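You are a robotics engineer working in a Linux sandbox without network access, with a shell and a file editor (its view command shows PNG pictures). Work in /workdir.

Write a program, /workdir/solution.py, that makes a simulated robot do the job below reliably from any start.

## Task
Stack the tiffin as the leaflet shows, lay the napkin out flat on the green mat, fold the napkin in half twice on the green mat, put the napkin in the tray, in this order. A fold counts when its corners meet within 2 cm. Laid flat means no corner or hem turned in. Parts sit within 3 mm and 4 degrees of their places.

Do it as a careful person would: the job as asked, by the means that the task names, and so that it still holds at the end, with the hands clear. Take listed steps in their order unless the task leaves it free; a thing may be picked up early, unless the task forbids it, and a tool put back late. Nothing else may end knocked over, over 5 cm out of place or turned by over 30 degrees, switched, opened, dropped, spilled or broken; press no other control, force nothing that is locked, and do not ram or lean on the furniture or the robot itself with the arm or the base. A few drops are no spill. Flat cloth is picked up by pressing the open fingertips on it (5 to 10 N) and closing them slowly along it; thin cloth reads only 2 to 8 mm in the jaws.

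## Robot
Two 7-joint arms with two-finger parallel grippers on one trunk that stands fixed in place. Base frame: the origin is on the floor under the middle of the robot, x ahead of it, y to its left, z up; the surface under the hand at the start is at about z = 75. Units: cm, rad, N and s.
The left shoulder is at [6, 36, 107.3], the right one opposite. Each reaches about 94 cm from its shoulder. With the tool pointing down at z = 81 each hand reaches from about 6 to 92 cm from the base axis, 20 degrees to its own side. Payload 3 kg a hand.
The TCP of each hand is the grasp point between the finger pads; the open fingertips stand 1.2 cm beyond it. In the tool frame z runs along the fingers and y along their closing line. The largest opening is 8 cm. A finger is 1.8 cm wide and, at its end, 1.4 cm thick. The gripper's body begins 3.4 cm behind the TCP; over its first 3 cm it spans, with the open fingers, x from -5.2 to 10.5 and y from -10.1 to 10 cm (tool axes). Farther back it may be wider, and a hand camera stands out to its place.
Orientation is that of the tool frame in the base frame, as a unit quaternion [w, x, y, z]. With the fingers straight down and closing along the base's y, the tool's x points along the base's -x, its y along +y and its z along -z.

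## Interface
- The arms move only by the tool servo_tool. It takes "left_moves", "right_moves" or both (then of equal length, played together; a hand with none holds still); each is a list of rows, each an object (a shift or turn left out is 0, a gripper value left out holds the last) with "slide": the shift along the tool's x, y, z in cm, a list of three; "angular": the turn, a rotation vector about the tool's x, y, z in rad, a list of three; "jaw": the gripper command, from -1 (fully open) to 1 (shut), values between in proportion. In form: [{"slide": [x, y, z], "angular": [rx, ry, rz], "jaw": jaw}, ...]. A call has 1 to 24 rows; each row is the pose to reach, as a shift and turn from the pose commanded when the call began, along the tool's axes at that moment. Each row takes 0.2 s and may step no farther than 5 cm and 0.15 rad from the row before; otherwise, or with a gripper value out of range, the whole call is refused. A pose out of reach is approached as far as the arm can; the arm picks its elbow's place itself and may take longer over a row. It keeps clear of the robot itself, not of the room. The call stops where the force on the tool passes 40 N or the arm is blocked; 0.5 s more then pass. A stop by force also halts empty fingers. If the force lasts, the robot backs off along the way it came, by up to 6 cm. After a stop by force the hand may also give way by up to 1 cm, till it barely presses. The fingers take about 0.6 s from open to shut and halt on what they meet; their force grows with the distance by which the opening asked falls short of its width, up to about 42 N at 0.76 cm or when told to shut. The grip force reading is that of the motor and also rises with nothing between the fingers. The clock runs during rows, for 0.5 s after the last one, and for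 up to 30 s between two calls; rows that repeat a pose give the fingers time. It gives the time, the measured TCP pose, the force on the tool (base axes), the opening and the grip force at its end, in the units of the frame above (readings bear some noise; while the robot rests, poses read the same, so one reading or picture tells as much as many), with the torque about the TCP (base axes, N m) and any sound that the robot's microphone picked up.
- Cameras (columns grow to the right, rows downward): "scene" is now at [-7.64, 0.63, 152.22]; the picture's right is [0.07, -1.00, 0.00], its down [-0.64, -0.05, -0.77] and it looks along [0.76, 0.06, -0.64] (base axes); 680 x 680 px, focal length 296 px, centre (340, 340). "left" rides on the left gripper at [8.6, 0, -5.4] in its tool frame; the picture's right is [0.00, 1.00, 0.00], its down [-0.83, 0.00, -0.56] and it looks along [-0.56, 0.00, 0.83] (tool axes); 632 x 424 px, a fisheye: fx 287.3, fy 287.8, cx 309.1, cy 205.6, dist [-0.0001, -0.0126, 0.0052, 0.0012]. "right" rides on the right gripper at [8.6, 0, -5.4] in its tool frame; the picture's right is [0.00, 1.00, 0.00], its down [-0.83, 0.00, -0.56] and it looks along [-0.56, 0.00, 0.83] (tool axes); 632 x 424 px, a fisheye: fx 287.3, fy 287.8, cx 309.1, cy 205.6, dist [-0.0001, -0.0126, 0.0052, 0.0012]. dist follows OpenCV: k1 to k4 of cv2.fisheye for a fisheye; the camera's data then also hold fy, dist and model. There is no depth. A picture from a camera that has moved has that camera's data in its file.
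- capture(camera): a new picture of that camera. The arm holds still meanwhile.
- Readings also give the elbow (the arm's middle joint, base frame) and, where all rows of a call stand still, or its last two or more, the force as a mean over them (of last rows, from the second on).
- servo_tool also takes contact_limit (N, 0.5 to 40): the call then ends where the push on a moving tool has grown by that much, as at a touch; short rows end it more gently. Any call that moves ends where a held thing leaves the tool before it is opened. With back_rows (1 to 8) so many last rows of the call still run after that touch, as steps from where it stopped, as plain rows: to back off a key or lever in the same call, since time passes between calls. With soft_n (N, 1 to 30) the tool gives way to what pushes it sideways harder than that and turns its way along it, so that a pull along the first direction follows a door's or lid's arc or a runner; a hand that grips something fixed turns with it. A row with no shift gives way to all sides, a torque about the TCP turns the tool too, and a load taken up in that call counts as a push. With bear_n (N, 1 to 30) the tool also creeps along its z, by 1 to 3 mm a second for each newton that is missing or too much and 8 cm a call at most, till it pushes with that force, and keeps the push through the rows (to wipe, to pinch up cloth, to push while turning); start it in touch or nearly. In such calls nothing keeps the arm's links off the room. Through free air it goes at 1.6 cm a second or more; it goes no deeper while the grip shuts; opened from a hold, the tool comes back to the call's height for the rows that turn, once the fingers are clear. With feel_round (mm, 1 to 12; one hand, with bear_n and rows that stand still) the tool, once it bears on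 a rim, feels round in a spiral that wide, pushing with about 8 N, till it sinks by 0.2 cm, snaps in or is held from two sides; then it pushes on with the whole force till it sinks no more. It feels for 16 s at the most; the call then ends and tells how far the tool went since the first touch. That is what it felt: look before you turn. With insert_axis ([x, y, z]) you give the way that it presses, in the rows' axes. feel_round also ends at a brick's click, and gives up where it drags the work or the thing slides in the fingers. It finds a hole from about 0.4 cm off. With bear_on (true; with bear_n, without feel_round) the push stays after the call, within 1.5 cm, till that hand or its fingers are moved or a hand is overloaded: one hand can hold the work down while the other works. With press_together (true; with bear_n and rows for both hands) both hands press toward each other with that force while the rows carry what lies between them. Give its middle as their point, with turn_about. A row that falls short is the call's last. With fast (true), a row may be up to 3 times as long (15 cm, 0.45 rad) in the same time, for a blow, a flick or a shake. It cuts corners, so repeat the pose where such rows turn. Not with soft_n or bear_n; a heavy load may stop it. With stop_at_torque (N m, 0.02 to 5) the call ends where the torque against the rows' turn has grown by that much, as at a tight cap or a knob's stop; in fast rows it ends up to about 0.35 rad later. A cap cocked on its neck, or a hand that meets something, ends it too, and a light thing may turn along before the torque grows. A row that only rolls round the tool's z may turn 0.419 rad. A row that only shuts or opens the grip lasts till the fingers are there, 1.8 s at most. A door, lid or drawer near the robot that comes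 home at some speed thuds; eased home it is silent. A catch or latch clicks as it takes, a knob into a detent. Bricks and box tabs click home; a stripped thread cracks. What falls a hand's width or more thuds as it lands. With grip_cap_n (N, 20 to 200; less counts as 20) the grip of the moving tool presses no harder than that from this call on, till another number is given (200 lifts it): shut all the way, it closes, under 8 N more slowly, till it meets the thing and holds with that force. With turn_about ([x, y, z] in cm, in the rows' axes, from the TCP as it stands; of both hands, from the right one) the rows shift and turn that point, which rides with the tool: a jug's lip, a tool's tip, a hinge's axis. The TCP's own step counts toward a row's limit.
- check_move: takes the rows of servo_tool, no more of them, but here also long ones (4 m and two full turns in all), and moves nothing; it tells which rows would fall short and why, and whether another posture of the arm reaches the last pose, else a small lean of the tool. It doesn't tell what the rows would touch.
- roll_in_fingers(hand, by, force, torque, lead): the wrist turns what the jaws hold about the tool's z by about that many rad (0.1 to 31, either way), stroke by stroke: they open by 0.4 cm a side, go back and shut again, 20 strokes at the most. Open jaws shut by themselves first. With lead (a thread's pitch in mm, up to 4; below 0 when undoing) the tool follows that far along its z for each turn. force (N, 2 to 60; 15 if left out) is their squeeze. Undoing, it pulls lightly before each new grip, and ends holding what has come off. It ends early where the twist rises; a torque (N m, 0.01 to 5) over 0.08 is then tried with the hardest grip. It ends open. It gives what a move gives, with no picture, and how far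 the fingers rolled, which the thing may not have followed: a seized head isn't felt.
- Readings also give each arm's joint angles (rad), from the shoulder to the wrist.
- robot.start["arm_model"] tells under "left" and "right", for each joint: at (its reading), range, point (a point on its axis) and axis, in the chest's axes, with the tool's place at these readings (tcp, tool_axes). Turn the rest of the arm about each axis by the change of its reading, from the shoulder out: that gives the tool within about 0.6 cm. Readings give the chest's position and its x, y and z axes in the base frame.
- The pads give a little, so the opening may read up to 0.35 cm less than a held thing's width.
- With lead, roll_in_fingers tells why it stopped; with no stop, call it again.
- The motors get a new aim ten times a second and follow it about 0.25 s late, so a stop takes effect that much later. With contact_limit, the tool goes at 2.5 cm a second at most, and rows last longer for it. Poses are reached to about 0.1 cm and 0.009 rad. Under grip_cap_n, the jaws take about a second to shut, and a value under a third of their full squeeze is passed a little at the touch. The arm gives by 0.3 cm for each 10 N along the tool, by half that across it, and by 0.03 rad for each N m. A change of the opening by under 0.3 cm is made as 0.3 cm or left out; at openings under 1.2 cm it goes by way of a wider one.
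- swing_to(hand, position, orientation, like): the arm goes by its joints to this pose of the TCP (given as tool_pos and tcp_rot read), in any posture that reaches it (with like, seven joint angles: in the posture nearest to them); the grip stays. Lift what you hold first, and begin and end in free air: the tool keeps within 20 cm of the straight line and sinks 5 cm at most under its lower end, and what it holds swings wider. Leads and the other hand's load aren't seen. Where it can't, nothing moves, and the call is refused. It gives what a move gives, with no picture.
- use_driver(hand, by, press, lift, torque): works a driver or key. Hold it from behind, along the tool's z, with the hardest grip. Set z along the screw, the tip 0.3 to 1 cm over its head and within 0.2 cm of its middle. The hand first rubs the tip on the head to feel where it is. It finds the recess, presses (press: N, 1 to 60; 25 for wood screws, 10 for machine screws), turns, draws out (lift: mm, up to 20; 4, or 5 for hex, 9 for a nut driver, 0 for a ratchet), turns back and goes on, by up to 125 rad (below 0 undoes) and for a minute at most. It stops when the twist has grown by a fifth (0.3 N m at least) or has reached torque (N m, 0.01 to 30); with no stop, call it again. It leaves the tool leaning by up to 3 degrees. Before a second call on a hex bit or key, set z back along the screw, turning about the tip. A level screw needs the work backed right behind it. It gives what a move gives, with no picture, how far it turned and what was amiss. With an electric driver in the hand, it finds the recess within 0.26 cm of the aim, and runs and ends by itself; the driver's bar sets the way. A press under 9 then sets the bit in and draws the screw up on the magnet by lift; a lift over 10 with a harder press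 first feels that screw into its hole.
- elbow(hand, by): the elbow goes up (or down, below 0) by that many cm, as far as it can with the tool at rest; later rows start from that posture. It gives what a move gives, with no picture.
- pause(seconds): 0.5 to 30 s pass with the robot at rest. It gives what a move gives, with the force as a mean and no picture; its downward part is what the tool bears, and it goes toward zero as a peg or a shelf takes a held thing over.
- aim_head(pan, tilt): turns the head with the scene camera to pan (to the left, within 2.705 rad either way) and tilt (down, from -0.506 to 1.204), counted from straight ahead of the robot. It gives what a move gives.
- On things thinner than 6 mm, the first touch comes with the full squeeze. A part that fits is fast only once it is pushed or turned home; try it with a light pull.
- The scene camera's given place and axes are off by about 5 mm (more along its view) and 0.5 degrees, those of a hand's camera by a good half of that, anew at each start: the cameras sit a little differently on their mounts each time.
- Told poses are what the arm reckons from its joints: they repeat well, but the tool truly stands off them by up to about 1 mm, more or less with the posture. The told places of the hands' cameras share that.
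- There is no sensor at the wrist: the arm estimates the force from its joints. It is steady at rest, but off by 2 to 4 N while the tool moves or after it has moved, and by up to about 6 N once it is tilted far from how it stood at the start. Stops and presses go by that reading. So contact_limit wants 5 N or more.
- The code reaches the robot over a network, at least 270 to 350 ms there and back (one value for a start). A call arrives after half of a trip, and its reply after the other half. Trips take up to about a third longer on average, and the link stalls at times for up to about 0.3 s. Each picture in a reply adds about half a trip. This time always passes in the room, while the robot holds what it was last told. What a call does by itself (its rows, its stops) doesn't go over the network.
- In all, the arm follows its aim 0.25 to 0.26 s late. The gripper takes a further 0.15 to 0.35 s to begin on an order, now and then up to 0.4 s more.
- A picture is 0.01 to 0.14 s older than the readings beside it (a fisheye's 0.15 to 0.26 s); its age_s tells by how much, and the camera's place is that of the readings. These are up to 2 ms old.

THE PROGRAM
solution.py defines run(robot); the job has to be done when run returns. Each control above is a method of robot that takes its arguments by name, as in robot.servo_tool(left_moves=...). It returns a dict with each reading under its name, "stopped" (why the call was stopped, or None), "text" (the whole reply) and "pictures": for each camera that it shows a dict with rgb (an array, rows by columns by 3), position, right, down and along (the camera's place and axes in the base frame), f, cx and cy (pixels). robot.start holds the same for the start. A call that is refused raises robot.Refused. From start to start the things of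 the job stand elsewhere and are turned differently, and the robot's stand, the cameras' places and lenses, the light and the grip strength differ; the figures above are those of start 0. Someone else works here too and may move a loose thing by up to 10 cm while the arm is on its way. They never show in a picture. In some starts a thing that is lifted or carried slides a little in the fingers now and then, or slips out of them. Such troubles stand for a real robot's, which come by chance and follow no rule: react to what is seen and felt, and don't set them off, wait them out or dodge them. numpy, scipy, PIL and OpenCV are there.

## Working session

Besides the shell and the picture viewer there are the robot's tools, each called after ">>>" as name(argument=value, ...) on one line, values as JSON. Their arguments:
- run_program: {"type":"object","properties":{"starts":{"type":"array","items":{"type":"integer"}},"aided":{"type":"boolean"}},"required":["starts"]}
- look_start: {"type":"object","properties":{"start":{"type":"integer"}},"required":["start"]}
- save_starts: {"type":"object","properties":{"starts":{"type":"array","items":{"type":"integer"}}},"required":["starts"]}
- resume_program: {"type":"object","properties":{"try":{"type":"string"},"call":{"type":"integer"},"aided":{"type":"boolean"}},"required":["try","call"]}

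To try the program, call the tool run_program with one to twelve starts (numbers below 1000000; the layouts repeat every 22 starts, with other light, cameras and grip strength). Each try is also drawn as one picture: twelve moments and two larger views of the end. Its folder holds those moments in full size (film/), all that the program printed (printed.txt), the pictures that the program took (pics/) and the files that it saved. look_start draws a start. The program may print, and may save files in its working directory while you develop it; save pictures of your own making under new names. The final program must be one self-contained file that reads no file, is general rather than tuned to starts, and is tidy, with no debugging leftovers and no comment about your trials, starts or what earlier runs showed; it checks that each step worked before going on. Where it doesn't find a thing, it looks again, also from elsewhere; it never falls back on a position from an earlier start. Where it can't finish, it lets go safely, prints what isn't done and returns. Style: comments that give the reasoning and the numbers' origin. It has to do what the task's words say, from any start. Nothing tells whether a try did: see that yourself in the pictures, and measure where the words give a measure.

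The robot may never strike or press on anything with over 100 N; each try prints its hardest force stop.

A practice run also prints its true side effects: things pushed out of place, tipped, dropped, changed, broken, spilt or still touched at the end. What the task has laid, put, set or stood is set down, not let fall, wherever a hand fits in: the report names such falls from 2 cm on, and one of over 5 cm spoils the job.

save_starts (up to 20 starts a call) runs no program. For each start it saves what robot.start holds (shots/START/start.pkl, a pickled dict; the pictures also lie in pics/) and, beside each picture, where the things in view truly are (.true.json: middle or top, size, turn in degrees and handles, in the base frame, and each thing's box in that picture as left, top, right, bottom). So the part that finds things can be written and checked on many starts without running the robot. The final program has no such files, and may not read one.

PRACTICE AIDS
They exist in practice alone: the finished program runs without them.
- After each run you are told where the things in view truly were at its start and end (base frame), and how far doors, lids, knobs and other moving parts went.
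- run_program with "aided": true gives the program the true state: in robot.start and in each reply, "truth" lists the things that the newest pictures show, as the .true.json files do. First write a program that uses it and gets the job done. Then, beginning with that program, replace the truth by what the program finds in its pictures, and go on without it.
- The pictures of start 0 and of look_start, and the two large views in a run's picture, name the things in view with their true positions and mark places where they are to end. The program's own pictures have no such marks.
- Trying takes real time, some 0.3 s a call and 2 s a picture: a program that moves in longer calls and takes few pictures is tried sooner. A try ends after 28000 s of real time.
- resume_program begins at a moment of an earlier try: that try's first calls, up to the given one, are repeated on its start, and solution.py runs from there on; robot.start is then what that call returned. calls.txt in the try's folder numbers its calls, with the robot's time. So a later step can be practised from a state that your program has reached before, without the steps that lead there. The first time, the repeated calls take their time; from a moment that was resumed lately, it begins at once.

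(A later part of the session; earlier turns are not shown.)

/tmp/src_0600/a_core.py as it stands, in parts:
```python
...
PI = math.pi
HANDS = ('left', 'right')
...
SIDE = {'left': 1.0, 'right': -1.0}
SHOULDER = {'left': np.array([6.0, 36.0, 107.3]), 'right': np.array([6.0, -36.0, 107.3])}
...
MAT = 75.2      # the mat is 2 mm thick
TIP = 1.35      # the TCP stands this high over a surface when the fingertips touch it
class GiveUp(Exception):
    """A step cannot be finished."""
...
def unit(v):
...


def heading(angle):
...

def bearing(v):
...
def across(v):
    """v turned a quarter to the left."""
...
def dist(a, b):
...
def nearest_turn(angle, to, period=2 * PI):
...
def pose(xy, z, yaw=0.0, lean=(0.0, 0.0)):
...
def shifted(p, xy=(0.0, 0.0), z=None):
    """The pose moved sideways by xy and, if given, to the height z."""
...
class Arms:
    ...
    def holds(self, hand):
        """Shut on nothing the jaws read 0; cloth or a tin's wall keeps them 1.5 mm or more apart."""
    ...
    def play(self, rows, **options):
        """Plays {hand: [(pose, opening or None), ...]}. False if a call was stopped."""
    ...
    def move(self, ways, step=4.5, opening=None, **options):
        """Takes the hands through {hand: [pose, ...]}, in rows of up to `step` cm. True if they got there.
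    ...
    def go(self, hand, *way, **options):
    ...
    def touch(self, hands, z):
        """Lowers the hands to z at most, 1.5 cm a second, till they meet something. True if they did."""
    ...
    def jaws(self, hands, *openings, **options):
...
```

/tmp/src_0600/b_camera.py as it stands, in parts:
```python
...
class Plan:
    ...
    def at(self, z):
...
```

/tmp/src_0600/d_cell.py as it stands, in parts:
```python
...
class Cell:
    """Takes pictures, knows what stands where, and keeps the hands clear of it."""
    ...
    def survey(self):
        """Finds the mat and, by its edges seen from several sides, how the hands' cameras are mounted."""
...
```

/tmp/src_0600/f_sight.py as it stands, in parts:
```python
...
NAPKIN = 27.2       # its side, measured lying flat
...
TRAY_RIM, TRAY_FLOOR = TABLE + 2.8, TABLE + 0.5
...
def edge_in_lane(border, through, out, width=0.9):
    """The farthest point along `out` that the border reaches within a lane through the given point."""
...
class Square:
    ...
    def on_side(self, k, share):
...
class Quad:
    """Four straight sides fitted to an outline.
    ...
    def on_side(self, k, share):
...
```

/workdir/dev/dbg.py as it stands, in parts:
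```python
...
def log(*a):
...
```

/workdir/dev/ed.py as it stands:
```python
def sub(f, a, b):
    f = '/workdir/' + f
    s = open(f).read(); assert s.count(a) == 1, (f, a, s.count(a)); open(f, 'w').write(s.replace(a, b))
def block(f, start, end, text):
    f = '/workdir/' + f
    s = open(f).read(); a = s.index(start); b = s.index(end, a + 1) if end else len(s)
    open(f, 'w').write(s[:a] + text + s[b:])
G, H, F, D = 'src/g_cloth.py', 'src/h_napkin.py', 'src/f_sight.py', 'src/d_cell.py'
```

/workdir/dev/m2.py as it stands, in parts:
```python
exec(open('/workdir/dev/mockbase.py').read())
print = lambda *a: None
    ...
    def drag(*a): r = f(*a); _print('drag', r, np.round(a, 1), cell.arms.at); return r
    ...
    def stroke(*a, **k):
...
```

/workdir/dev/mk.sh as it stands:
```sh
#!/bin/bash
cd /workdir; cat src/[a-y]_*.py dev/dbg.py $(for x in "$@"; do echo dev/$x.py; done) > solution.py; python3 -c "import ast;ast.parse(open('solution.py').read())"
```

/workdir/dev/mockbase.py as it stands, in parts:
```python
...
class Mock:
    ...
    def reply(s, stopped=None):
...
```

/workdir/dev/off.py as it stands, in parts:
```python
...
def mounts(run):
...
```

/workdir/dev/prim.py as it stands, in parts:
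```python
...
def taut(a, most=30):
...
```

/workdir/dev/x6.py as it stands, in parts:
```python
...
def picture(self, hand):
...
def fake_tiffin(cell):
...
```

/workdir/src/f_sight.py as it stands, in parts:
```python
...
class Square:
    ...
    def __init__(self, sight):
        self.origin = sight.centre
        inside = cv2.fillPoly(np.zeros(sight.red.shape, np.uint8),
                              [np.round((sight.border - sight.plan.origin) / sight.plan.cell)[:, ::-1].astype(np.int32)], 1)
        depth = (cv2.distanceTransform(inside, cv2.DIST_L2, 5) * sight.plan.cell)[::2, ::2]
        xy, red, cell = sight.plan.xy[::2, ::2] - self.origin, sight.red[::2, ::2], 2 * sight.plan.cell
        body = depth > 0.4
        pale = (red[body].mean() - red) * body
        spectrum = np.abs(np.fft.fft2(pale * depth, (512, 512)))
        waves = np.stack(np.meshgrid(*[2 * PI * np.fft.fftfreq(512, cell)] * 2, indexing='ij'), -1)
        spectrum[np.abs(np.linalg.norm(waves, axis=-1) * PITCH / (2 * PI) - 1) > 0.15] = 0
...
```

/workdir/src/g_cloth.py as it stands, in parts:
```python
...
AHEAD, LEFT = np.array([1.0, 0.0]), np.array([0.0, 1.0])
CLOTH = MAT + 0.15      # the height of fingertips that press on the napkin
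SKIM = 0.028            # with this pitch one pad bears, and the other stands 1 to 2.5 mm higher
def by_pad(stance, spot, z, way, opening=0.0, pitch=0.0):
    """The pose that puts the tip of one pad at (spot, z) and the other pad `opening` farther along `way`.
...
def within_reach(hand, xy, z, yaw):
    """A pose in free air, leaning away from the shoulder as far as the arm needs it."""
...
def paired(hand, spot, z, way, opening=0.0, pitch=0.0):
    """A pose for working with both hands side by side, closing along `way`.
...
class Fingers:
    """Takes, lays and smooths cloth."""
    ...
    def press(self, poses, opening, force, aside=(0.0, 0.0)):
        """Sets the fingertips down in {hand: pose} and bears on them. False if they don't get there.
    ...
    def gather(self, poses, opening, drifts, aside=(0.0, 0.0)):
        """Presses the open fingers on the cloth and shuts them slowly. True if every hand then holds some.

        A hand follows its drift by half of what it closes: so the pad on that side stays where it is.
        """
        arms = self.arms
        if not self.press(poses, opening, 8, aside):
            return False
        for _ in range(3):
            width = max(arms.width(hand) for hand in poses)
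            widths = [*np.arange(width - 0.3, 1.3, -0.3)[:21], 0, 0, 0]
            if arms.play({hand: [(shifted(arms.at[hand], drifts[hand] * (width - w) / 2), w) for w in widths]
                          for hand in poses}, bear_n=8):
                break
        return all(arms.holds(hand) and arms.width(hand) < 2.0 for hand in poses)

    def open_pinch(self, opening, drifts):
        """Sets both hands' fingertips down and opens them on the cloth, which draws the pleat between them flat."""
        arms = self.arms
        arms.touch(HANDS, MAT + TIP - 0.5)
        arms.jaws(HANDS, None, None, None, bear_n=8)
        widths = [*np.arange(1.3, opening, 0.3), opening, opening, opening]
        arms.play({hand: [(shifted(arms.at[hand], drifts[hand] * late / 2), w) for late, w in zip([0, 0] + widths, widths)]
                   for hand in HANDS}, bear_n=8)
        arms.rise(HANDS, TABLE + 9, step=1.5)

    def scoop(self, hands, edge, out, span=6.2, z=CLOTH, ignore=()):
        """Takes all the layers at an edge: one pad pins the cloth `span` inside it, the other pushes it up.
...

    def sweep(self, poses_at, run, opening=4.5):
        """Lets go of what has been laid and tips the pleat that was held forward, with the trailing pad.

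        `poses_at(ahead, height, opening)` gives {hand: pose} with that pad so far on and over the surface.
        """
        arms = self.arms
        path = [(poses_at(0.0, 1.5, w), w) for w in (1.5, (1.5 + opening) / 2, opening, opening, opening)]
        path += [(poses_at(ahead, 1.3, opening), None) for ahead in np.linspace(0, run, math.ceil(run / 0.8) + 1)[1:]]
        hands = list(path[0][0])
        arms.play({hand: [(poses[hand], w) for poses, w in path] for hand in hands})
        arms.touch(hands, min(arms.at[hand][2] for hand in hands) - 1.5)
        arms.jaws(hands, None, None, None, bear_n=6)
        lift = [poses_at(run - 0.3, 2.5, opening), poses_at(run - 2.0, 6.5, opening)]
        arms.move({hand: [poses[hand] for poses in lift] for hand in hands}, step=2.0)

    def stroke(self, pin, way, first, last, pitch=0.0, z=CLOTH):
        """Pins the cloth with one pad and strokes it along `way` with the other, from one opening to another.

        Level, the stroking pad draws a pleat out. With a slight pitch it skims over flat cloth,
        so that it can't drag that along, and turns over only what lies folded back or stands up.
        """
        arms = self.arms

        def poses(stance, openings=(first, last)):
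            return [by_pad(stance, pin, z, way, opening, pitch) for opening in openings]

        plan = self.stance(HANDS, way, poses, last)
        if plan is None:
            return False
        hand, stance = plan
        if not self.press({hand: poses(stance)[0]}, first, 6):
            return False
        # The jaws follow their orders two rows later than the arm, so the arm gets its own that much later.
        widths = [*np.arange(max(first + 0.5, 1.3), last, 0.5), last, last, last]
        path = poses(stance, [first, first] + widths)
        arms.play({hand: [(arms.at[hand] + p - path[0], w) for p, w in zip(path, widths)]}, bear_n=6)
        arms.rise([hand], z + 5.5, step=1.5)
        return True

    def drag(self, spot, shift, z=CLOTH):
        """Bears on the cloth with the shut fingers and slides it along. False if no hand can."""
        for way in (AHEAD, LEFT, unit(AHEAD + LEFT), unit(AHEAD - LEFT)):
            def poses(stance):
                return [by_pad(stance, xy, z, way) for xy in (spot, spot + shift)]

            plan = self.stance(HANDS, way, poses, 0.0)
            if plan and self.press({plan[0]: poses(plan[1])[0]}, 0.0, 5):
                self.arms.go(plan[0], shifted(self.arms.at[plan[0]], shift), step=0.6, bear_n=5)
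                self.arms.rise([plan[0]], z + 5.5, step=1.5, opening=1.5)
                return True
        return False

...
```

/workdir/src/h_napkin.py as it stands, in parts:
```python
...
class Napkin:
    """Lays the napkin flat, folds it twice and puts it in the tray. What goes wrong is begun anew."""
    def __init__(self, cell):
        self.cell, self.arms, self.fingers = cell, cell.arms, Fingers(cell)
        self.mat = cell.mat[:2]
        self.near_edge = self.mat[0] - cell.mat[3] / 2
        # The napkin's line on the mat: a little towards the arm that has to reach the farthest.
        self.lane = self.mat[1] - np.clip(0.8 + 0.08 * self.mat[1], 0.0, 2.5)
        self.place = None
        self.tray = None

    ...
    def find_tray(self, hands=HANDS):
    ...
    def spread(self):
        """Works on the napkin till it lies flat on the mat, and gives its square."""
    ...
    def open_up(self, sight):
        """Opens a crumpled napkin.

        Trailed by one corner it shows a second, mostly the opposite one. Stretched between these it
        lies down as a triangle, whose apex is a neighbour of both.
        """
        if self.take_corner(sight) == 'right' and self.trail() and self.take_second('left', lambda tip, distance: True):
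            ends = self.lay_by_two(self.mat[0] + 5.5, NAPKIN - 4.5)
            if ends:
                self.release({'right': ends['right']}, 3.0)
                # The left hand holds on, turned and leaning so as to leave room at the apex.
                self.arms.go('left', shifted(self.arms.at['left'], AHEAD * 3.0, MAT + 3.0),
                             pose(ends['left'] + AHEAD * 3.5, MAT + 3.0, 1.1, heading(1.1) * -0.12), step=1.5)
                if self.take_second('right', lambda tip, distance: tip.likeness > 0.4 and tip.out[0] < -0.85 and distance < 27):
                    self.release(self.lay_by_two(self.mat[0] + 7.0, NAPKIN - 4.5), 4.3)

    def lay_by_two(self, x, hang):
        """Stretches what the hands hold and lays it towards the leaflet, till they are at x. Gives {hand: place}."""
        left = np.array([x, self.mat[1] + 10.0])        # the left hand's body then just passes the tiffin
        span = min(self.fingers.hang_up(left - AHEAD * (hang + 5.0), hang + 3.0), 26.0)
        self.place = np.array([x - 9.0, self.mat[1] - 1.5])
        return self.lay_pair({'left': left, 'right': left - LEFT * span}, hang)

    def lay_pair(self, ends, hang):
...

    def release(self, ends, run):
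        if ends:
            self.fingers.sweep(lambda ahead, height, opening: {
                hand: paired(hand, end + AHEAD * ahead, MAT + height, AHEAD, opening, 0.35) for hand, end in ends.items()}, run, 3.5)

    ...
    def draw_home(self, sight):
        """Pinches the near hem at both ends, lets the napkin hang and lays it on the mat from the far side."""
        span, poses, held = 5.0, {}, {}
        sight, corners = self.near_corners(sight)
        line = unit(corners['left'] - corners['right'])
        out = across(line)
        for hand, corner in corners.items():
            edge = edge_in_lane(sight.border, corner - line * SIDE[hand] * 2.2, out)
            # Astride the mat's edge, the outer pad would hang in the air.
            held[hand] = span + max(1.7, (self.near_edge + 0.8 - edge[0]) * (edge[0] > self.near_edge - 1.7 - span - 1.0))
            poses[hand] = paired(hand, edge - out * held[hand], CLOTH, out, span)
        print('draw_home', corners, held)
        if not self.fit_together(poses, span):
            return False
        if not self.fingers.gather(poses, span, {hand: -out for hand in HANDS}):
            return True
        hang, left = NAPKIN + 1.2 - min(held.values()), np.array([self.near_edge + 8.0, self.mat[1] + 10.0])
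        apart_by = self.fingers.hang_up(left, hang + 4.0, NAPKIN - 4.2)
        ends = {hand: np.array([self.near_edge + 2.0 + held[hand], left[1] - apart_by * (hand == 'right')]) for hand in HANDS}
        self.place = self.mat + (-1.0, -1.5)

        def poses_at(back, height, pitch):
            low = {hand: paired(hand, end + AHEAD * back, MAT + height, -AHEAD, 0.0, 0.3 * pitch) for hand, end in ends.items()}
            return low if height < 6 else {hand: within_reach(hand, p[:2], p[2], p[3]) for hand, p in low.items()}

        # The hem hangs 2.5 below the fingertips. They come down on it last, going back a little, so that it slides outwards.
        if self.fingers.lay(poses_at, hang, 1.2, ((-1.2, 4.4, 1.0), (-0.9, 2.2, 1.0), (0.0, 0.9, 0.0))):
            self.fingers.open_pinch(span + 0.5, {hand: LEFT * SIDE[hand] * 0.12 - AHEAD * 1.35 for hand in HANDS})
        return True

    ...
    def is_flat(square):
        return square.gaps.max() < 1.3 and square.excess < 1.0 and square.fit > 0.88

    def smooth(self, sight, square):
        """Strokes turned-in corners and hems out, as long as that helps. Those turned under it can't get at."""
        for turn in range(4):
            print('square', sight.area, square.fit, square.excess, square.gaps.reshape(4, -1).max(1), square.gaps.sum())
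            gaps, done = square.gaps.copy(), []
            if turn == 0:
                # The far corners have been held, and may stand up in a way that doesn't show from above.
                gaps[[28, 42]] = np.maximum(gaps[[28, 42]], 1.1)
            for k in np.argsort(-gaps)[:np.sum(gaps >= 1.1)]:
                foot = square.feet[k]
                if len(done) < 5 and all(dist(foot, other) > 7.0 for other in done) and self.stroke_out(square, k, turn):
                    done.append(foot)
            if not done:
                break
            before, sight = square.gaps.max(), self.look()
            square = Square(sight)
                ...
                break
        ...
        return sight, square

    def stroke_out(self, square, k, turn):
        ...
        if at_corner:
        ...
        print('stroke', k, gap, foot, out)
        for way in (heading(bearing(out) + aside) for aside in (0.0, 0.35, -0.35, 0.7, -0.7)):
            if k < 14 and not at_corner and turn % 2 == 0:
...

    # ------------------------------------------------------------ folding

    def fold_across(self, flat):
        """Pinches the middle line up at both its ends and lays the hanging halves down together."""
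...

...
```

```bash
cd /workdir; cp -r src /tmp/src_0700; cat > /tmp/e1.py <<'EOF'
import sys; sys.path.insert(0,'/workdir/dev')
from ed import *
block(G, "        if not self.press(poses, opening, 8, aside):", "    def open_pinch", '''        if not self.press(poses, opening, 7, aside):
            return False
        for _ in range(4):
            width = max(arms.width(hand) for hand in poses)
            widths = [*np.arange(width - 0.3, 1.3, -0.3)[:21], 0, 0, 0]
            if not arms.play({hand: [(shifted(arms.at[hand], drifts[hand] * (width - w) / 2 * (width > 1.3)), w) for w in widths]
                              for hand in poses}, bear_n=7):
                arms.jaws(poses, None, None, None, None, bear_n=7)      # a stop takes the push off
            elif max(arms.width(hand) for hand in poses) < 0.6:
                break
        return all(arms.holds(hand) and arms.width(hand) < 2.0 for hand in poses)

''')
block(G, "    def sweep(self", "    def stroke(self", '''    def sweep(self, poses_at, run, opening=4.5, pull=0.0):
        """Lets go of what has been laid and tips the pleat that was held forward, with the trailing pad.

        `poses_at(ahead, height, opening)` gives {hand: pose} with that pad so far on and over the surface.
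        Bearing on the pleat, it may then pull it farther, which draws all the layers behind it taut.
        """
        arms = self.arms
        path = [(poses_at(0.0, 1.5, w), w) for w in (1.5, (1.5 + opening) / 2, opening, opening, opening)]
        path += [(poses_at(ahead, 1.3, opening), None) for ahead in np.linspace(0, run, math.ceil(run / 0.8) + 1)[1:]]
        hands, last = list(path[0][0]), path[-1][0]
        arms.play({hand: [(poses[hand], w) for poses, w in path] for hand in hands})
        arms.touch(hands, min(arms.at[hand][2] for hand in hands) - 1.5)
        arms.jaws(hands, None, None, None, bear_n=6)
        if pull:
            self.peek('before pull')
            goal = poses_at(run + pull, 1.3, opening)
            arms.move({hand: [arms.at[hand] + goal[hand] - last[hand]] for hand in hands}, step=0.4, bear_n=6)
        lift = [poses_at(run + pull - 0.3, 2.5, opening), poses_at(run + pull - 2.0, 6.5, opening)]
        arms.move({hand: [poses[hand] for poses in lift] for hand in hands}, step=2.0)

    def peek(self, tag):
        pass

''')
sub(G, "def drag(self, spot, shift, z=CLOTH):", "def drag(self, spot, shift, z=CLOTH):")
sub(H, "self.lane = self.mat[1] - np.clip(0.8 + 0.08 * self.mat[1], 0.0, 2.5)", "self.lane = self.mat[1] - 2.0")
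sub(H, "# The napkin's line on the mat: a little towards the arm that has to reach the farthest.", "# The napkin's line on the mat, which leaves the hands room beside the tiffin.")
sub(H, "ends = self.lay_by_two(self.mat[0] + 5.5, NAPKIN - 4.5)", "ends = self.lay_by_two(self.mat[0] + 5.5, NAPKIN - 4.5, 22.0)")
sub(H, """    def lay_by_two(self, x, hang):
        \"\"\"Stretches what the hands hold and lays it towards the leaflet, till they are at x. Gives {hand: place}.\"\"\"
        left = np.array([x, self.mat[1] + 10.0])        # the left hand's body then just passes the tiffin
""", """    def lay_by_two(self, x, hang, leftmost=math.inf):
        \"\"\"Stretches what the hands hold and lays it towards the leaflet, till they are at x. Gives {hand: place}.\"\"\"
        left = np.array([x, min(self.mat[1] + 10.0, leftmost)])     # the left hand's body then just passes the tiffin
""")
sub(H, "self.place = np.array([x - 9.0, self.mat[1] - 1.5])", "self.place = left - (9.0, 11.5)")
sub(H, """    def release(self, ends, run):
        if ends:
            self.fingers.sweep(lambda ahead, height, opening: {
                hand: paired(hand, end + AHEAD * ahead, MAT + height, AHEAD, opening, 0.35) for hand, end in ends.items()}, run, 3.5)""",
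"""    def release(self, ends, run, pull=0.0):
        if ends:
            self.fingers.sweep(lambda ahead, height, opening: {
                hand: paired(hand, end + AHEAD * ahead, MAT + height, AHEAD, opening, 0.35) for hand, end in ends.items()}, run, 3.5, pull)""")
sub(H, "((-1.2, 4.4, 1.0), (-0.9, 2.2, 1.0), (0.0, 0.9, 0.0))", "((-0.8, 3.8, 1.0), (-0.6, 1.9, 1.0), (0.0, 0.9, 0.0))")
sub(H, "self.fingers.open_pinch(span + 0.5, {hand: LEFT * SIDE[hand] * 0.12 - AHEAD * 1.35 for hand in HANDS})", "self.fingers.open_pinch(8.0, {hand: LEFT * SIDE[hand] * 0.1 - AHEAD * 1.1 for hand in HANDS})")
sub(G, "widths = [*np.arange(1.3, opening, 0.3), opening, opening, opening]", "widths = [*np.arange(1.3, opening, 0.33), opening, opening, opening]")
sub(H, "return square.gaps.max() < 1.3 and", "return square.gaps.max() < 1.8 and square.gaps[::14].max() < 1.4 and")
sub(H, """            if turn == 0:
                # The far corners have been held, and may stand up in a way that doesn't show from above.
                gaps[[28, 42]] = np.maximum(gaps[[28, 42]], 1.1)
""", "")
block(H, "        for way in (heading(bearing(out) + aside) for aside", "    # ------------------------------------------------------------ folding", '''        if turn % 2 == 0 and (corner < 2 if at_corner else k < 14):
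            # The near hem has been held: what is left of that pleat lies up to 7 inside it.
            out = unit(square.on_side(0, 0.5) - square.centre)
            share = np.clip(corner if at_corner else k / 14, 0.08, 0.92)
            foot = edge_in_lane(square.border, square.on_side(0, share), out)
            if self.fingers.stroke(foot - out * 7.0, out, 4.2, min(4.5 + gap, 8.0)):
                return True
        # A flap reaches as far inside the fold as the hem is missing outside it.
        return any(self.fingers.stroke(foot - out * gap - way * np.clip(8.0 - 2 * gap, 2.4, 7.0), way, 0.0, 8.0, SKIM)
                   for way in (heading(bearing(out) + aside) for aside in (0.0, 0.35, -0.35, 0.7, -0.7)))

''')
sub(F, "        self.origin = sight.centre\n", "        self.origin, self.border = sight.centre, sight.border\n")
block(H, "    def fold_across(self", None, '''    PINCH, RUN, INSET, SPAN = 6.0, 3.3, 6.8, 6.2

    def fold_across(self, flat):
        """Pinches the middle line up at both its ends and lays the hanging halves down together."""
        spots = {'left': flat.on_side(3, 0.5), 'right': flat.on_side(1, 0.5)}
        line = unit(spots['left'] - spots['right'])
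        way, span = -across(line), dist(*spots.values()) - 4.6
        poses = {hand: paired(hand, spot - line * SIDE[hand] * 2.3 - way * self.PINCH / 2, CLOTH, way, self.PINCH) for hand, spot in spots.items()}
        if not self.fingers.gather(poses, self.PINCH, {hand: np.zeros(2) for hand in HANDS}):
            return None
        ends = {hand: np.array([self.mat[0] + 9.3 - self.RUN, self.lane + SIDE[hand] * span / 2]) for hand in HANDS}
        self.place = np.array([self.mat[0] + 4.5, self.lane])
        if not self.lay_pair(ends, NAPKIN / 2 - 3.0):
            return None
        self.release(ends, self.RUN, 2.0)
        strip = Quad(self.look(CLOTH + 0.3).border)
        print('strip', strip.corners.ravel(), strip.lengths, strip.gaps, strip.excess)
        for share in (0.5, 0.12, 0.88):
            print('crease', self.fingers.stroke(strip.on_side(2, share) - strip.out[2] * 1.6, -strip.out[2], 0.0, 8.0, 0.0, CLOTH + 0.2))
        strip = Quad(self.look(CLOTH + 0.3).border)
        print('strip', strip.corners.ravel(), strip.lengths, strip.gaps, strip.excess)
        return strip if strip.lengths[1::2].max() < 15.0 and strip.lengths[::2].min() > 25.0 else None

    def fold_along(self, strip):
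        """Turns one half of the strip over like a page, and irons out the hem that was held."""
        fingers, arms = self.fingers, self.arms
        span = self.SPAN

        def lane(inset):
            return strip.on_side(1, inset / strip.lengths[1]), strip.on_side(3, 1 - inset / strip.lengths[3])

        start, end = lane(self.INSET)
        way = unit(end - start)
        source, target, run = start + way * span, end - way * (span + 0.5), span / 2 + 0.9

        def poses(stance):
            return [by_pad(stance, source, CLOTH, -way, span + 0.9), by_pad(stance, target + way * run, MAT + 1.8, way, 4.5, 0.35)]

        hand, stance = fingers.stance(HANDS, way, poses, span + 0.9) or (None, None)
        print('fold_along', hand, stance)
        if hand is None or not fingers.gather({hand: poses(stance)[0]}, span + 0.9, {hand: way}):
            return None
        path = [by_pad(stance, source + (target - source) * share, MAT + height, way, 0.0, 0.33 * pitch)
                for share, height, pitch in ((0.03, 2, 0), (0.25, 7, 0.2), (0.65, 7, 0.8), (0.92, 3.5, 1), (1, 2, 1))]
        if not (arms.go(hand, *path, step=1.5) and arms.holds(hand)):
            return None
        fingers.peek('turned')
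        fingers.sweep(lambda ahead, height, opening: {
            hand: by_pad(stance, target + way * ahead, MAT + 0.4 + height, way, opening, 0.35)}, run)
        self.place = lane(6.8)[1] - way * 7.0
        for inset in (2.3, 10.0):
            print('iron', fingers.stroke(lane(inset)[1] - way * 8.3, way, 0.0, 8.0, SKIM, CLOTH + 0.4))
        quarter = Quad(self.look(CLOTH + 0.6).border)
        print('quarter', quarter.corners.ravel(), quarter.lengths, quarter.gaps, quarter.excess)
        for share in (0.17, 0.75):
            print('crease', fingers.stroke(quarter.on_side(1, share) + way * 1.6, way, 0.0, 8.0, 0.0, CLOTH + 0.4))
        quarter = Quad(self.look(CLOTH + 0.6).border)
        print('quarter', quarter.corners.ravel(), quarter.lengths, quarter.gaps, quarter.excess)
        return quarter

    def put_in_tray(self, quarter):
        """Tows the folded napkin over the rim by its last fold, which holds all four layers."""
        fingers, arms = self.fingers, self.arms
        self.find_tray()
        middle, turn = self.tray
        edge, out = quarter.on_side(1, 0.5), quarter.out[1]
        hands = sorted(HANDS, key=lambda hand: max(dist(SHOULDER[hand][:2], xy) for xy in (edge, middle)))
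        hand = fingers.scoop(hands[:1], edge, out, 4.5, CLOTH + 0.4)
        if hand is None:
            return False
        way = heading(nearest_turn(turn, bearing(middle - edge), PI / 2))
        stops = [edge - out * 4.5, edge - out * 1.0, middle - way * 13.0, middle + way * 2.0]
        tail, yaw = stops[0] - out * 7.5, arms.at[hand][3]
        for begin, stop in zip(stops, stops[1:]):
            path = []
            for spot in np.linspace(begin, stop, math.ceil(dist(begin, stop) / 1.5) + 1)[1:]:
                # The hand turns with the napkin, whose drag acts about 7.5 behind it.
                tail = spot - unit(spot - tail) * 7.5
                yaw = nearest_turn(bearing(spot - tail) + PI / 2, yaw, PI)
                path.append(within_reach(hand, spot, TRAY_RIM + 1.3 + TIP, yaw))
            if not (arms.go(hand, *path, step=1.6) and arms.holds(hand)):
                return False
            fingers.peek('towed')
        stance, self.place = pose((0, 0), 0, nearest_turn(bearing(way) + PI / 2, yaw, PI)), middle
        end = middle + way * 3.0
        arms.go(hand, by_pad(stance, middle + way * 5.0, TRAY_FLOOR + 2.5, way, 0.0, 0.2), by_pad(stance, end, TRAY_FLOOR + 1.0, way, 0.0, 0.2), step=1.0)
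        fingers.peek('down')
        fingers.sweep(lambda ahead, height, opening: {
            hand: by_pad(stance, end + way * ahead, TRAY_FLOOR + height, way, opening, 0.2)}, 1.0, 3.5)
        laid = Quad(self.look(TRAY_FLOOR + 0.8).border)
        print('laid', laid.corners.ravel(), laid.lengths, laid.gaps, laid.excess)
        return True
''')
EOF
python3 /tmp/e1.py
cat > dev/x8.py <<'EOF'
import os, re
LIMIT = 330
PEEK = [False]
m = re.search(r'start(\d+)', os.getcwd()); START = int(m[1]) if m else 0
def peek(self, tag):
    if PEEK[0]:
        log('   @', tag)
        self.cell.picture(min(HANDS, key=lambda h: self.arms.at[h][2] + 0.1 * abs(self.arms.at[h][1])))
Fingers.peek = peek
def peeking(cls, name):
    f = getattr(cls, name)
    def g(self, *a, **k):
        r = f(self, *a, **k)
        self.peek(name)
        return r
    setattr(cls, name, g)
for n in ('gather', 'sweep', 'stroke'): peeking(Fingers, n)
_look = Napkin.look
def look(self, *a, **k):
    s = _look(self, *a, **k)
    if self.arms.reply['time_s'] > LIMIT and not PEEK[0]: raise GiveUp('time')
    return s
Napkin.look = look
_ou = Napkin.open_up
def open_up(self, sight):
    if self.arms.reply['time_s'] > LIMIT - 130: raise GiveUp('time')
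    return _ou(self, sight)
Napkin.open_up = open_up
def variant(n):
    v = {60: 0, 61: 1, 62: 2, 63: 3, 64: 4, 65: 5, 66: 6, 67: 7, 68: 3, 69: 5, 70: 6, 72: 0}.get(START, START % 8)
    n.PINCH, n.RUN = (4.8, 2.8) if v & 1 else (6.0, 3.3)
    n.INSET = 3.5 if v & 2 else 6.8
    n.SPAN = 4.8 if v & 4 else 6.2
    log('VARIANT', n.PINCH, n.INSET, n.SPAN)
def main(robot):
    cell = Cell(robot)
    cell.survey()
    log('mat', cell.mat, 'mounts', [list(np.round(cell.mounts[h], 4)) for h in HANDS].__repr__().replace('np.float64', ''))
    fake_tiffin(cell)
    n = Napkin(cell)
    variant(n)
    n.find_tray()
    flat = n.spread()
    log('FLAT', cell.arms.reply['time_s'])
    PEEK[0] = True
    strip = n.fold_across(flat)
    quarter = strip and n.fold_along(strip)
    quarter and n.put_in_tray(quarter)
EOF
cat dev/mockbase.py dev/m2.py
```

```text
"""dry run of the napkin code: ideal arms, painted pictures"""
exec(open('/workdir/dev/off.py').read())
SHAKE = True; START = 0
class Mock:
    def __init__(s, y0):
        s.y0 = y0; s.P = {h: np.array([58., 30 * SIDE[h], 105]) for h in HANDS}; s.R = {h: np.diag([-1., 1, -1]) for h in HANDS}; s.w = {h: 8. for h in HANDS}
        s.t = 0; s.start = s.reply(); s.poly = np.array([(83,-24),(87.7,-24),(89,-30),(91.6,-40.3),(82,-44.5),(75,-34),(83,-29)]) + (0, y0 - 2.5); s.cell = None; s.square = (np.zeros(2), 0.3); s.worst = {}
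    def reply(s, stopped=None):
        r = {'stopped': stopped, 'text': '', 'time_s': s.t}
        for h in HANDS:
            q = Rotation.from_matrix(s.R[h]).as_quat(); r[h + '_tool_pos'] = s.P[h].copy(); r[h + '_tcp_rot'] = [q[3], *q[:3]]; r[h + '_gripper_width'] = s.w[h]; r[h + '_wrist_force'] = 0; r[h + '_joint angles'] = [0, 0, 0, 2, 0, 1, 0]
        return r
    def servo_tool(s, contact_limit=None, bear_n=None, fast=False, **m):
        stop = None; paths = {}
        for h in HANDS:
            rows = m.get(h + '_moves')
            if not rows: continue
            assert 1 <= len(rows) <= 24
            P0, R0 = s.P[h], s.R[h]; s.t += 0.2 * len(rows) / len(m) + 0.8 / len(m)
            for r in rows:
                P = P0 + R0 @ r['slide']; R = R0 @ Rotation.from_rotvec(r['angular']).as_matrix()
                assert dist(P, s.P[h]) <= (15 if fast else 5) and np.linalg.norm(Rotation.from_matrix(s.R[h].T @ R).as_rotvec()) <= 0.15, (h, P, s.P[h])
                s.P[h], s.R[h] = P, R
                if 'jaw' in r: s.w[h] = max(4 * (1 - r['jaw']), 0.2)
                q = Rotation.from_matrix(R).as_quat(); p = pose_from(P, [q[3], *q[:3]], s.cell.arms.at[h][3])
                if s.cell.obstacles:
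                    for k, v, bad in (('stretch', stretch(h, p), lambda v: v > 71), ('clear', -s.cell.clearance(p, s.w[h]), lambda v: v > -0.3), ('wrist', SIDE[h] * (p[3] - azimuth(h, p)), lambda v: v > 2.1)):
                        key = (s.stage, h, k)
                        if bad(v) and v > s.worst.get(key, (-99,))[0]: s.worst[key] = (round(v, 2), p.round(2))
                if contact_limit and P[2] < 76.5: stop = 'touch'; break
                if contact_limit and P[2] > 90 and dist(s.P['left'], s.P['right']) > 23: stop = 'touch'; break
                paths.setdefault(h, []).append((p, s.w[h]))
        n = max([len(v) for v in paths.values()] + [0])
        for i in range(n):
            pp = {h: paths[h][min(i, len(paths[h]) - 1)] if h in paths else (pose_from(s.P[h], s.reply()[h + '_tcp_rot'], 0), 0) for h in HANDS}
            if dist(pp['left'][0][:3], pp['right'][0][:3]) < 40:
                mi, ha = hand_boxes(pp['left'][1]); pts = np.concatenate([a + b * box_points(*[(-1, 1)] * 3, (5, 5, 5)) for a, b in zip(mi, ha)]); pts = pp['left'][0][:3] + pts @ tool_axes(pp['left'][0]).T
                mi, ha = hand_boxes(pp['right'][1]); g = np.linalg.norm(np.maximum(np.abs(((pts - pp['right'][0][:3]) @ tool_axes(pp['right'][0]))[:, None] - mi) - ha, 0), axis=-1).min()
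                key = (s.stage, 'hands')
                if g < 3.5 and -g > s.worst.get(key, (-99,))[0]: s.worst[key] = (round(-g, 2), pp['left'][0].round(2), pp['right'][0].round(2))
        return s.reply(stop)
    def capture(s, camera):
        c, n = math.cos(CAMERA_TILT), math.sin(CAMERA_TILT); C = s.R[camera] @ np.array([[0, 1, 0], [-c, 0, -n], [-n, 0, c]]).T
        d = dict(position=s.P[camera] + s.R[camera] @ CAMERA, right=C[:, 0], down=C[:, 1], along=C[:, 2], f=287.3, fy=287.8, cx=309.1, cy=205.6, dist=np.zeros(4), rgb=np.full((424, 632, 3), 150, np.uint8))
        p = Picture(d, s.cell.arms.at[camera], 8, np.zeros(6))
        def paint(poly, z, col):
            pts = np.concatenate([np.linspace(a, b, 30) for a, b in zip(poly, np.roll(poly, -1, 0))]); cv2.fillPoly(d['rgb'], [(p.project(lifted(pts, z)) * 16).astype(np.int32)], col, shift=4)
        paint(turned(lifted(rect(-10.5, 10.5, -10.5, 10.5), 0), -0.3)[:, :2] + (57, s.y0 - 33), TRAY_RIM, (160, 120, 80)); keep = d['rgb'].copy(); paint(s.poly, 75.4, (170, 60, 55)); mask = (d['rgb'] != keep).any(-1)
        o, a = s.square
        for k in range(-3, 13):
            for r in (rect(1 + 2.92 * k, 1.9 + 2.92 * k, -9, 36), rect(-9, 36, 1 + 2.92 * k, 1.9 + 2.92 * k)): paint(turned(lifted(r, 0), a)[:, :2] + o, 75.4, (190, 150, 140))
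        d['rgb'][~mask] = keep[~mask]
        return {'pictures': {camera: d}}
rect = lambda a, b, c, d: np.array([(a, c), (b, c), (b, d), (a, d)], float)

import builtins; _print = builtins.print
def sq(x, y, a, far=27.2, near=0): return turned(lifted(rect(near, far, 0, 27.2), 0), a)[:, :2] + (x, y), (np.array([x, y]), a)
def setup(y0):
    m = Mock(y0); cell = m.cell = Cell(m); cell.mat = np.array([66.55, y0, 0, 32.4, 34.8]); m.stage = 'start'
    leaflet = box_points((0, 0), (-23, 23), (0, 27), count=(1, 24, 14)); leaflet[:, 0] = 16.6 + 0.6 * leaflet[:, 2]; cell.obstacles['leaflet'] = leaflet + (66.55, y0, 75)
    t = Tiffin(cell); t.axis = cell.mat[:2] + (-8.5, 24.5); t.bail = 0.0; t.count = 4; t.note_obstacles()
    n = Napkin(cell); n.place = cell.mat[:2].copy()
    return m, cell, n
exec(open('/workdir/dev/mockbase.py').read())
print = lambda *a: None
for y0 in (2.5, -7.5, 12.5, 22.5):
    m, cell, n = setup(y0)
    m.poly, m.square = sq(52.5, y0 - 14, -0.15, 24)
    n.find_tray()
    m.poly = np.array([(51, -11.5), (76, -13), (76, 11), (72, 6), (59, 6.5)]) + (0, y0)
    s = n.look(); look = n.look
    def wide(*a): m.poly, m.square = sq(52.5, y0 - 14, -0.15, 24); return look()
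    f = n.fingers.drag
    def drag(*a): r = f(*a); _print('drag', r, np.round(a, 1), cell.arms.at); return r
    n.fingers.drag = drag
    n.look = wide; m.stage = 'home'; _print('home', n.draw_home(s)); n.look = look; n.fingers.put_down()
    m.stage = 'smooth'; f = n.fingers.stroke
    def stroke(*a, **k):
        r = f(*a, **k); _print('   ', r, np.round(a[0], 1), np.round(a[1], 1), end=';'); return r
    n.fingers.stroke = stroke
    for far, near in ((25.2, 0), (27.2, 2), (27.2, 0)):
        m.poly, m.square = sq(51.2, y0 - 15.1, 0, far, near); s = n.look()
        def flat(*a): m.poly, m.square = sq(51.2, y0 - 15.1, 0); return look()
        n.look = flat; s, Q = n.smooth(s, Square(s)); n.look = look; _print()
    m.stage = 'fold1'; m.poly = rect(64.6, 78.3, n.lane - 13.6, n.lane + 13.6); strip = n.fold_across(Q)
    m.stage = 'fold2'; m.poly = rect(64.6, 78.3, n.lane - 13.6, n.lane); q = n.fold_along(strip); _print(q is not None)
    m.stage = 'tray'; _print(n.put_in_tray(q))
    _print(y0, 't', round(m.t))
    for k, v in m.worst.items(): _print('   ', k, v)
```

```bash
cd /workdir; sed -i 's/m.poly = rect(64.6, 78.3, n.lane - 13.6, n.lane); q/m.poly = rect(64.0, 77.7, n.lane, n.lane + 13.6); q/; s/rect(64.6, 78.3, n.lane - 13.6, n.lane + 13.6)/rect(64.0, 77.7, n.lane - 13.6, n.lane + 13.6)/' dev/m2.py; time python3 dev/m2.py 2>&1 | cut -c1-700
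```

```text
drag True [[60.7  7.2]
 [-5.9  7.7]] {'left': array([ 30.,  64., 104.,   0.,   0.,   0.]), 'right': array([54.74, 14.9 , 80.85,  1.57, -0.  , -0.  ])}
home True
    True [71.8 10.8] [0.7 0.7];    True [71.8 -8.7] [ 0.7 -0.7];    True [70.2  4.6] [ 1. -0.];
    True [74.2  9.9] [0.7 0.7];    True [72.4  4.6] [ 1. -0.];    True [72.4 -3. ] [ 1. -0.];    True [74.3 -7.6] [ 0.7 -0.7];

    True [76.   0.5] [-1. -0.];    True [76.  -9.8] [-1. -0.];    True [76.  10.8] [-1. -0.];    True [67.2  5.6] [0. 1.];    True [74.9  5.6] [0. 1.];    True [67.   2.8] [0. 1.];    True [74.4  2.8] [0. 1.];True
True
2.5 t 476
    ('smooth', 'left', 'clear') (np.float64(-0.24), array([75.76, -2.84, 76.34, -1.57,  0.03, -0.15]))
    ('fold1', 'right', 'clear') (np.float64(-0.25), array([75.95,  0.4 , 76.39,  1.57, -0.  ,  0.08]))
drag True [[60.7 -2.8]
 [-5.9  7.7]] {'left': array([ 30.,  64., 104.,   0.,   0.,   0.]), 'right': array([54.75,  4.91, 80.85,  1.57, -0.  , -0.  ])}
home True
    True [70.  -1.4] [ 1. -0.];    True [ 71.8 -18.6] [ 0.7 -0.7];    True [ 70.2 -11.4] [ 1. -0.];
    True [72.5 -1.8] [ 1. -0.];    True [ 74.2 -18.2] [ 0.7 -0.7];    True [ 72.4 -11. ] [ 1. -0.];

    True [76.  -9.5] [-1. -0.];    True [ 76.  -19.8] [-1. -0.];    True [76.   0.8] [-1. -0.];    True [67.1 -4.3] [0. 1.];    True [74.8 -4.3] [0. 1.];    True [66.9 -7.3] [0. 1.];    True [74.2 -7.3] [0. 1.];True
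True
-7.5 t 431
drag True [[60.7 17.2]
 [-5.9  7.7]] {'left': array([ 30.,  64., 104.,   0.,  -0.,   0.]), 'right': array([54.75, 24.91, 80.85,  1.57, -0.  , -0.  ])}
home True
    True [70.2 11.4] [ 1. -0.];    True [71.8  1.4] [ 0.7 -0.7];    True [71.8 20.7] [0.7 0.7];
    True [72.5 11.6] [ 1. -0.];    True [74.2  1.7] [ 0.7 -0.7];    True [74.2 20.2] [0.7 0.7];

    True [76.  10.5] [-1. -0.];    True [76.   0.2] [-1. -0.];    True [76.  20.8] [-1. -0.];    True [67.2 15.7] [0. 1.];    True [74.9 15.7] [0. 1.];    True [67.  12.7] [0. 1.];    True [74.3 12.7] [0. 1.];True
True
12.5 t 462
    ('fold1', 'left', 'clear') (np.float64(-0.23), array([75.95,  0.34, 76.39, -1.57,  0.  , -0.08]))
drag True [[60.7 27.2]
 [-5.8  7.8]] {'left': array([54.87, 35.01, 80.85,  1.57, -0.  ,  0.  ]), 'right': array([ 30., -64., 104.,   0.,  -0.,  -0.])}
home True
    True [70.1 16. ] [ 1. -0.];    True [70.2 25.5] [ 1. -0.];    True [71.7 11.6] [ 0.7 -0.7];    True [71.8 30.7] [0.7 0.7];
    True [72.4 15.4] [ 1. -0.];    True [74.1 11.7] [ 0.7 -0.7];    True [74.2 30.3] [0.7 0.7];    True [72.5 22.6] [ 1. -0.];

    True [76.1 20.5] [-1. -0.];    True [76.1 10.2] [-1. -0.];    True [76.1 30.8] [-1. -0.];    True [67.2 25.7] [0. 1.];    True [74.9 25.7] [0. 1.];    True [67.1 22.7] [0. 1.];    True [74.4 22.7] [0. 1.];True
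True
22.5 t 484
    ('smooth', 'left', 'clear') (np.float64(-0.28), array([76.78, 33.31, 76.44, -0.79,  0.22, -0.18]))
    ('fold1', 'right', 'clear') (np.float64(-0.07), array([79.09,  8.78, 76.83,  1.57,  0.35,  0.28]))
real	0m13.583s
user	0m15.711s
sys	0m0.793s
```

```bash
cd /workdir; dev/mk.sh x6 x8
```

```text
(no output)
```

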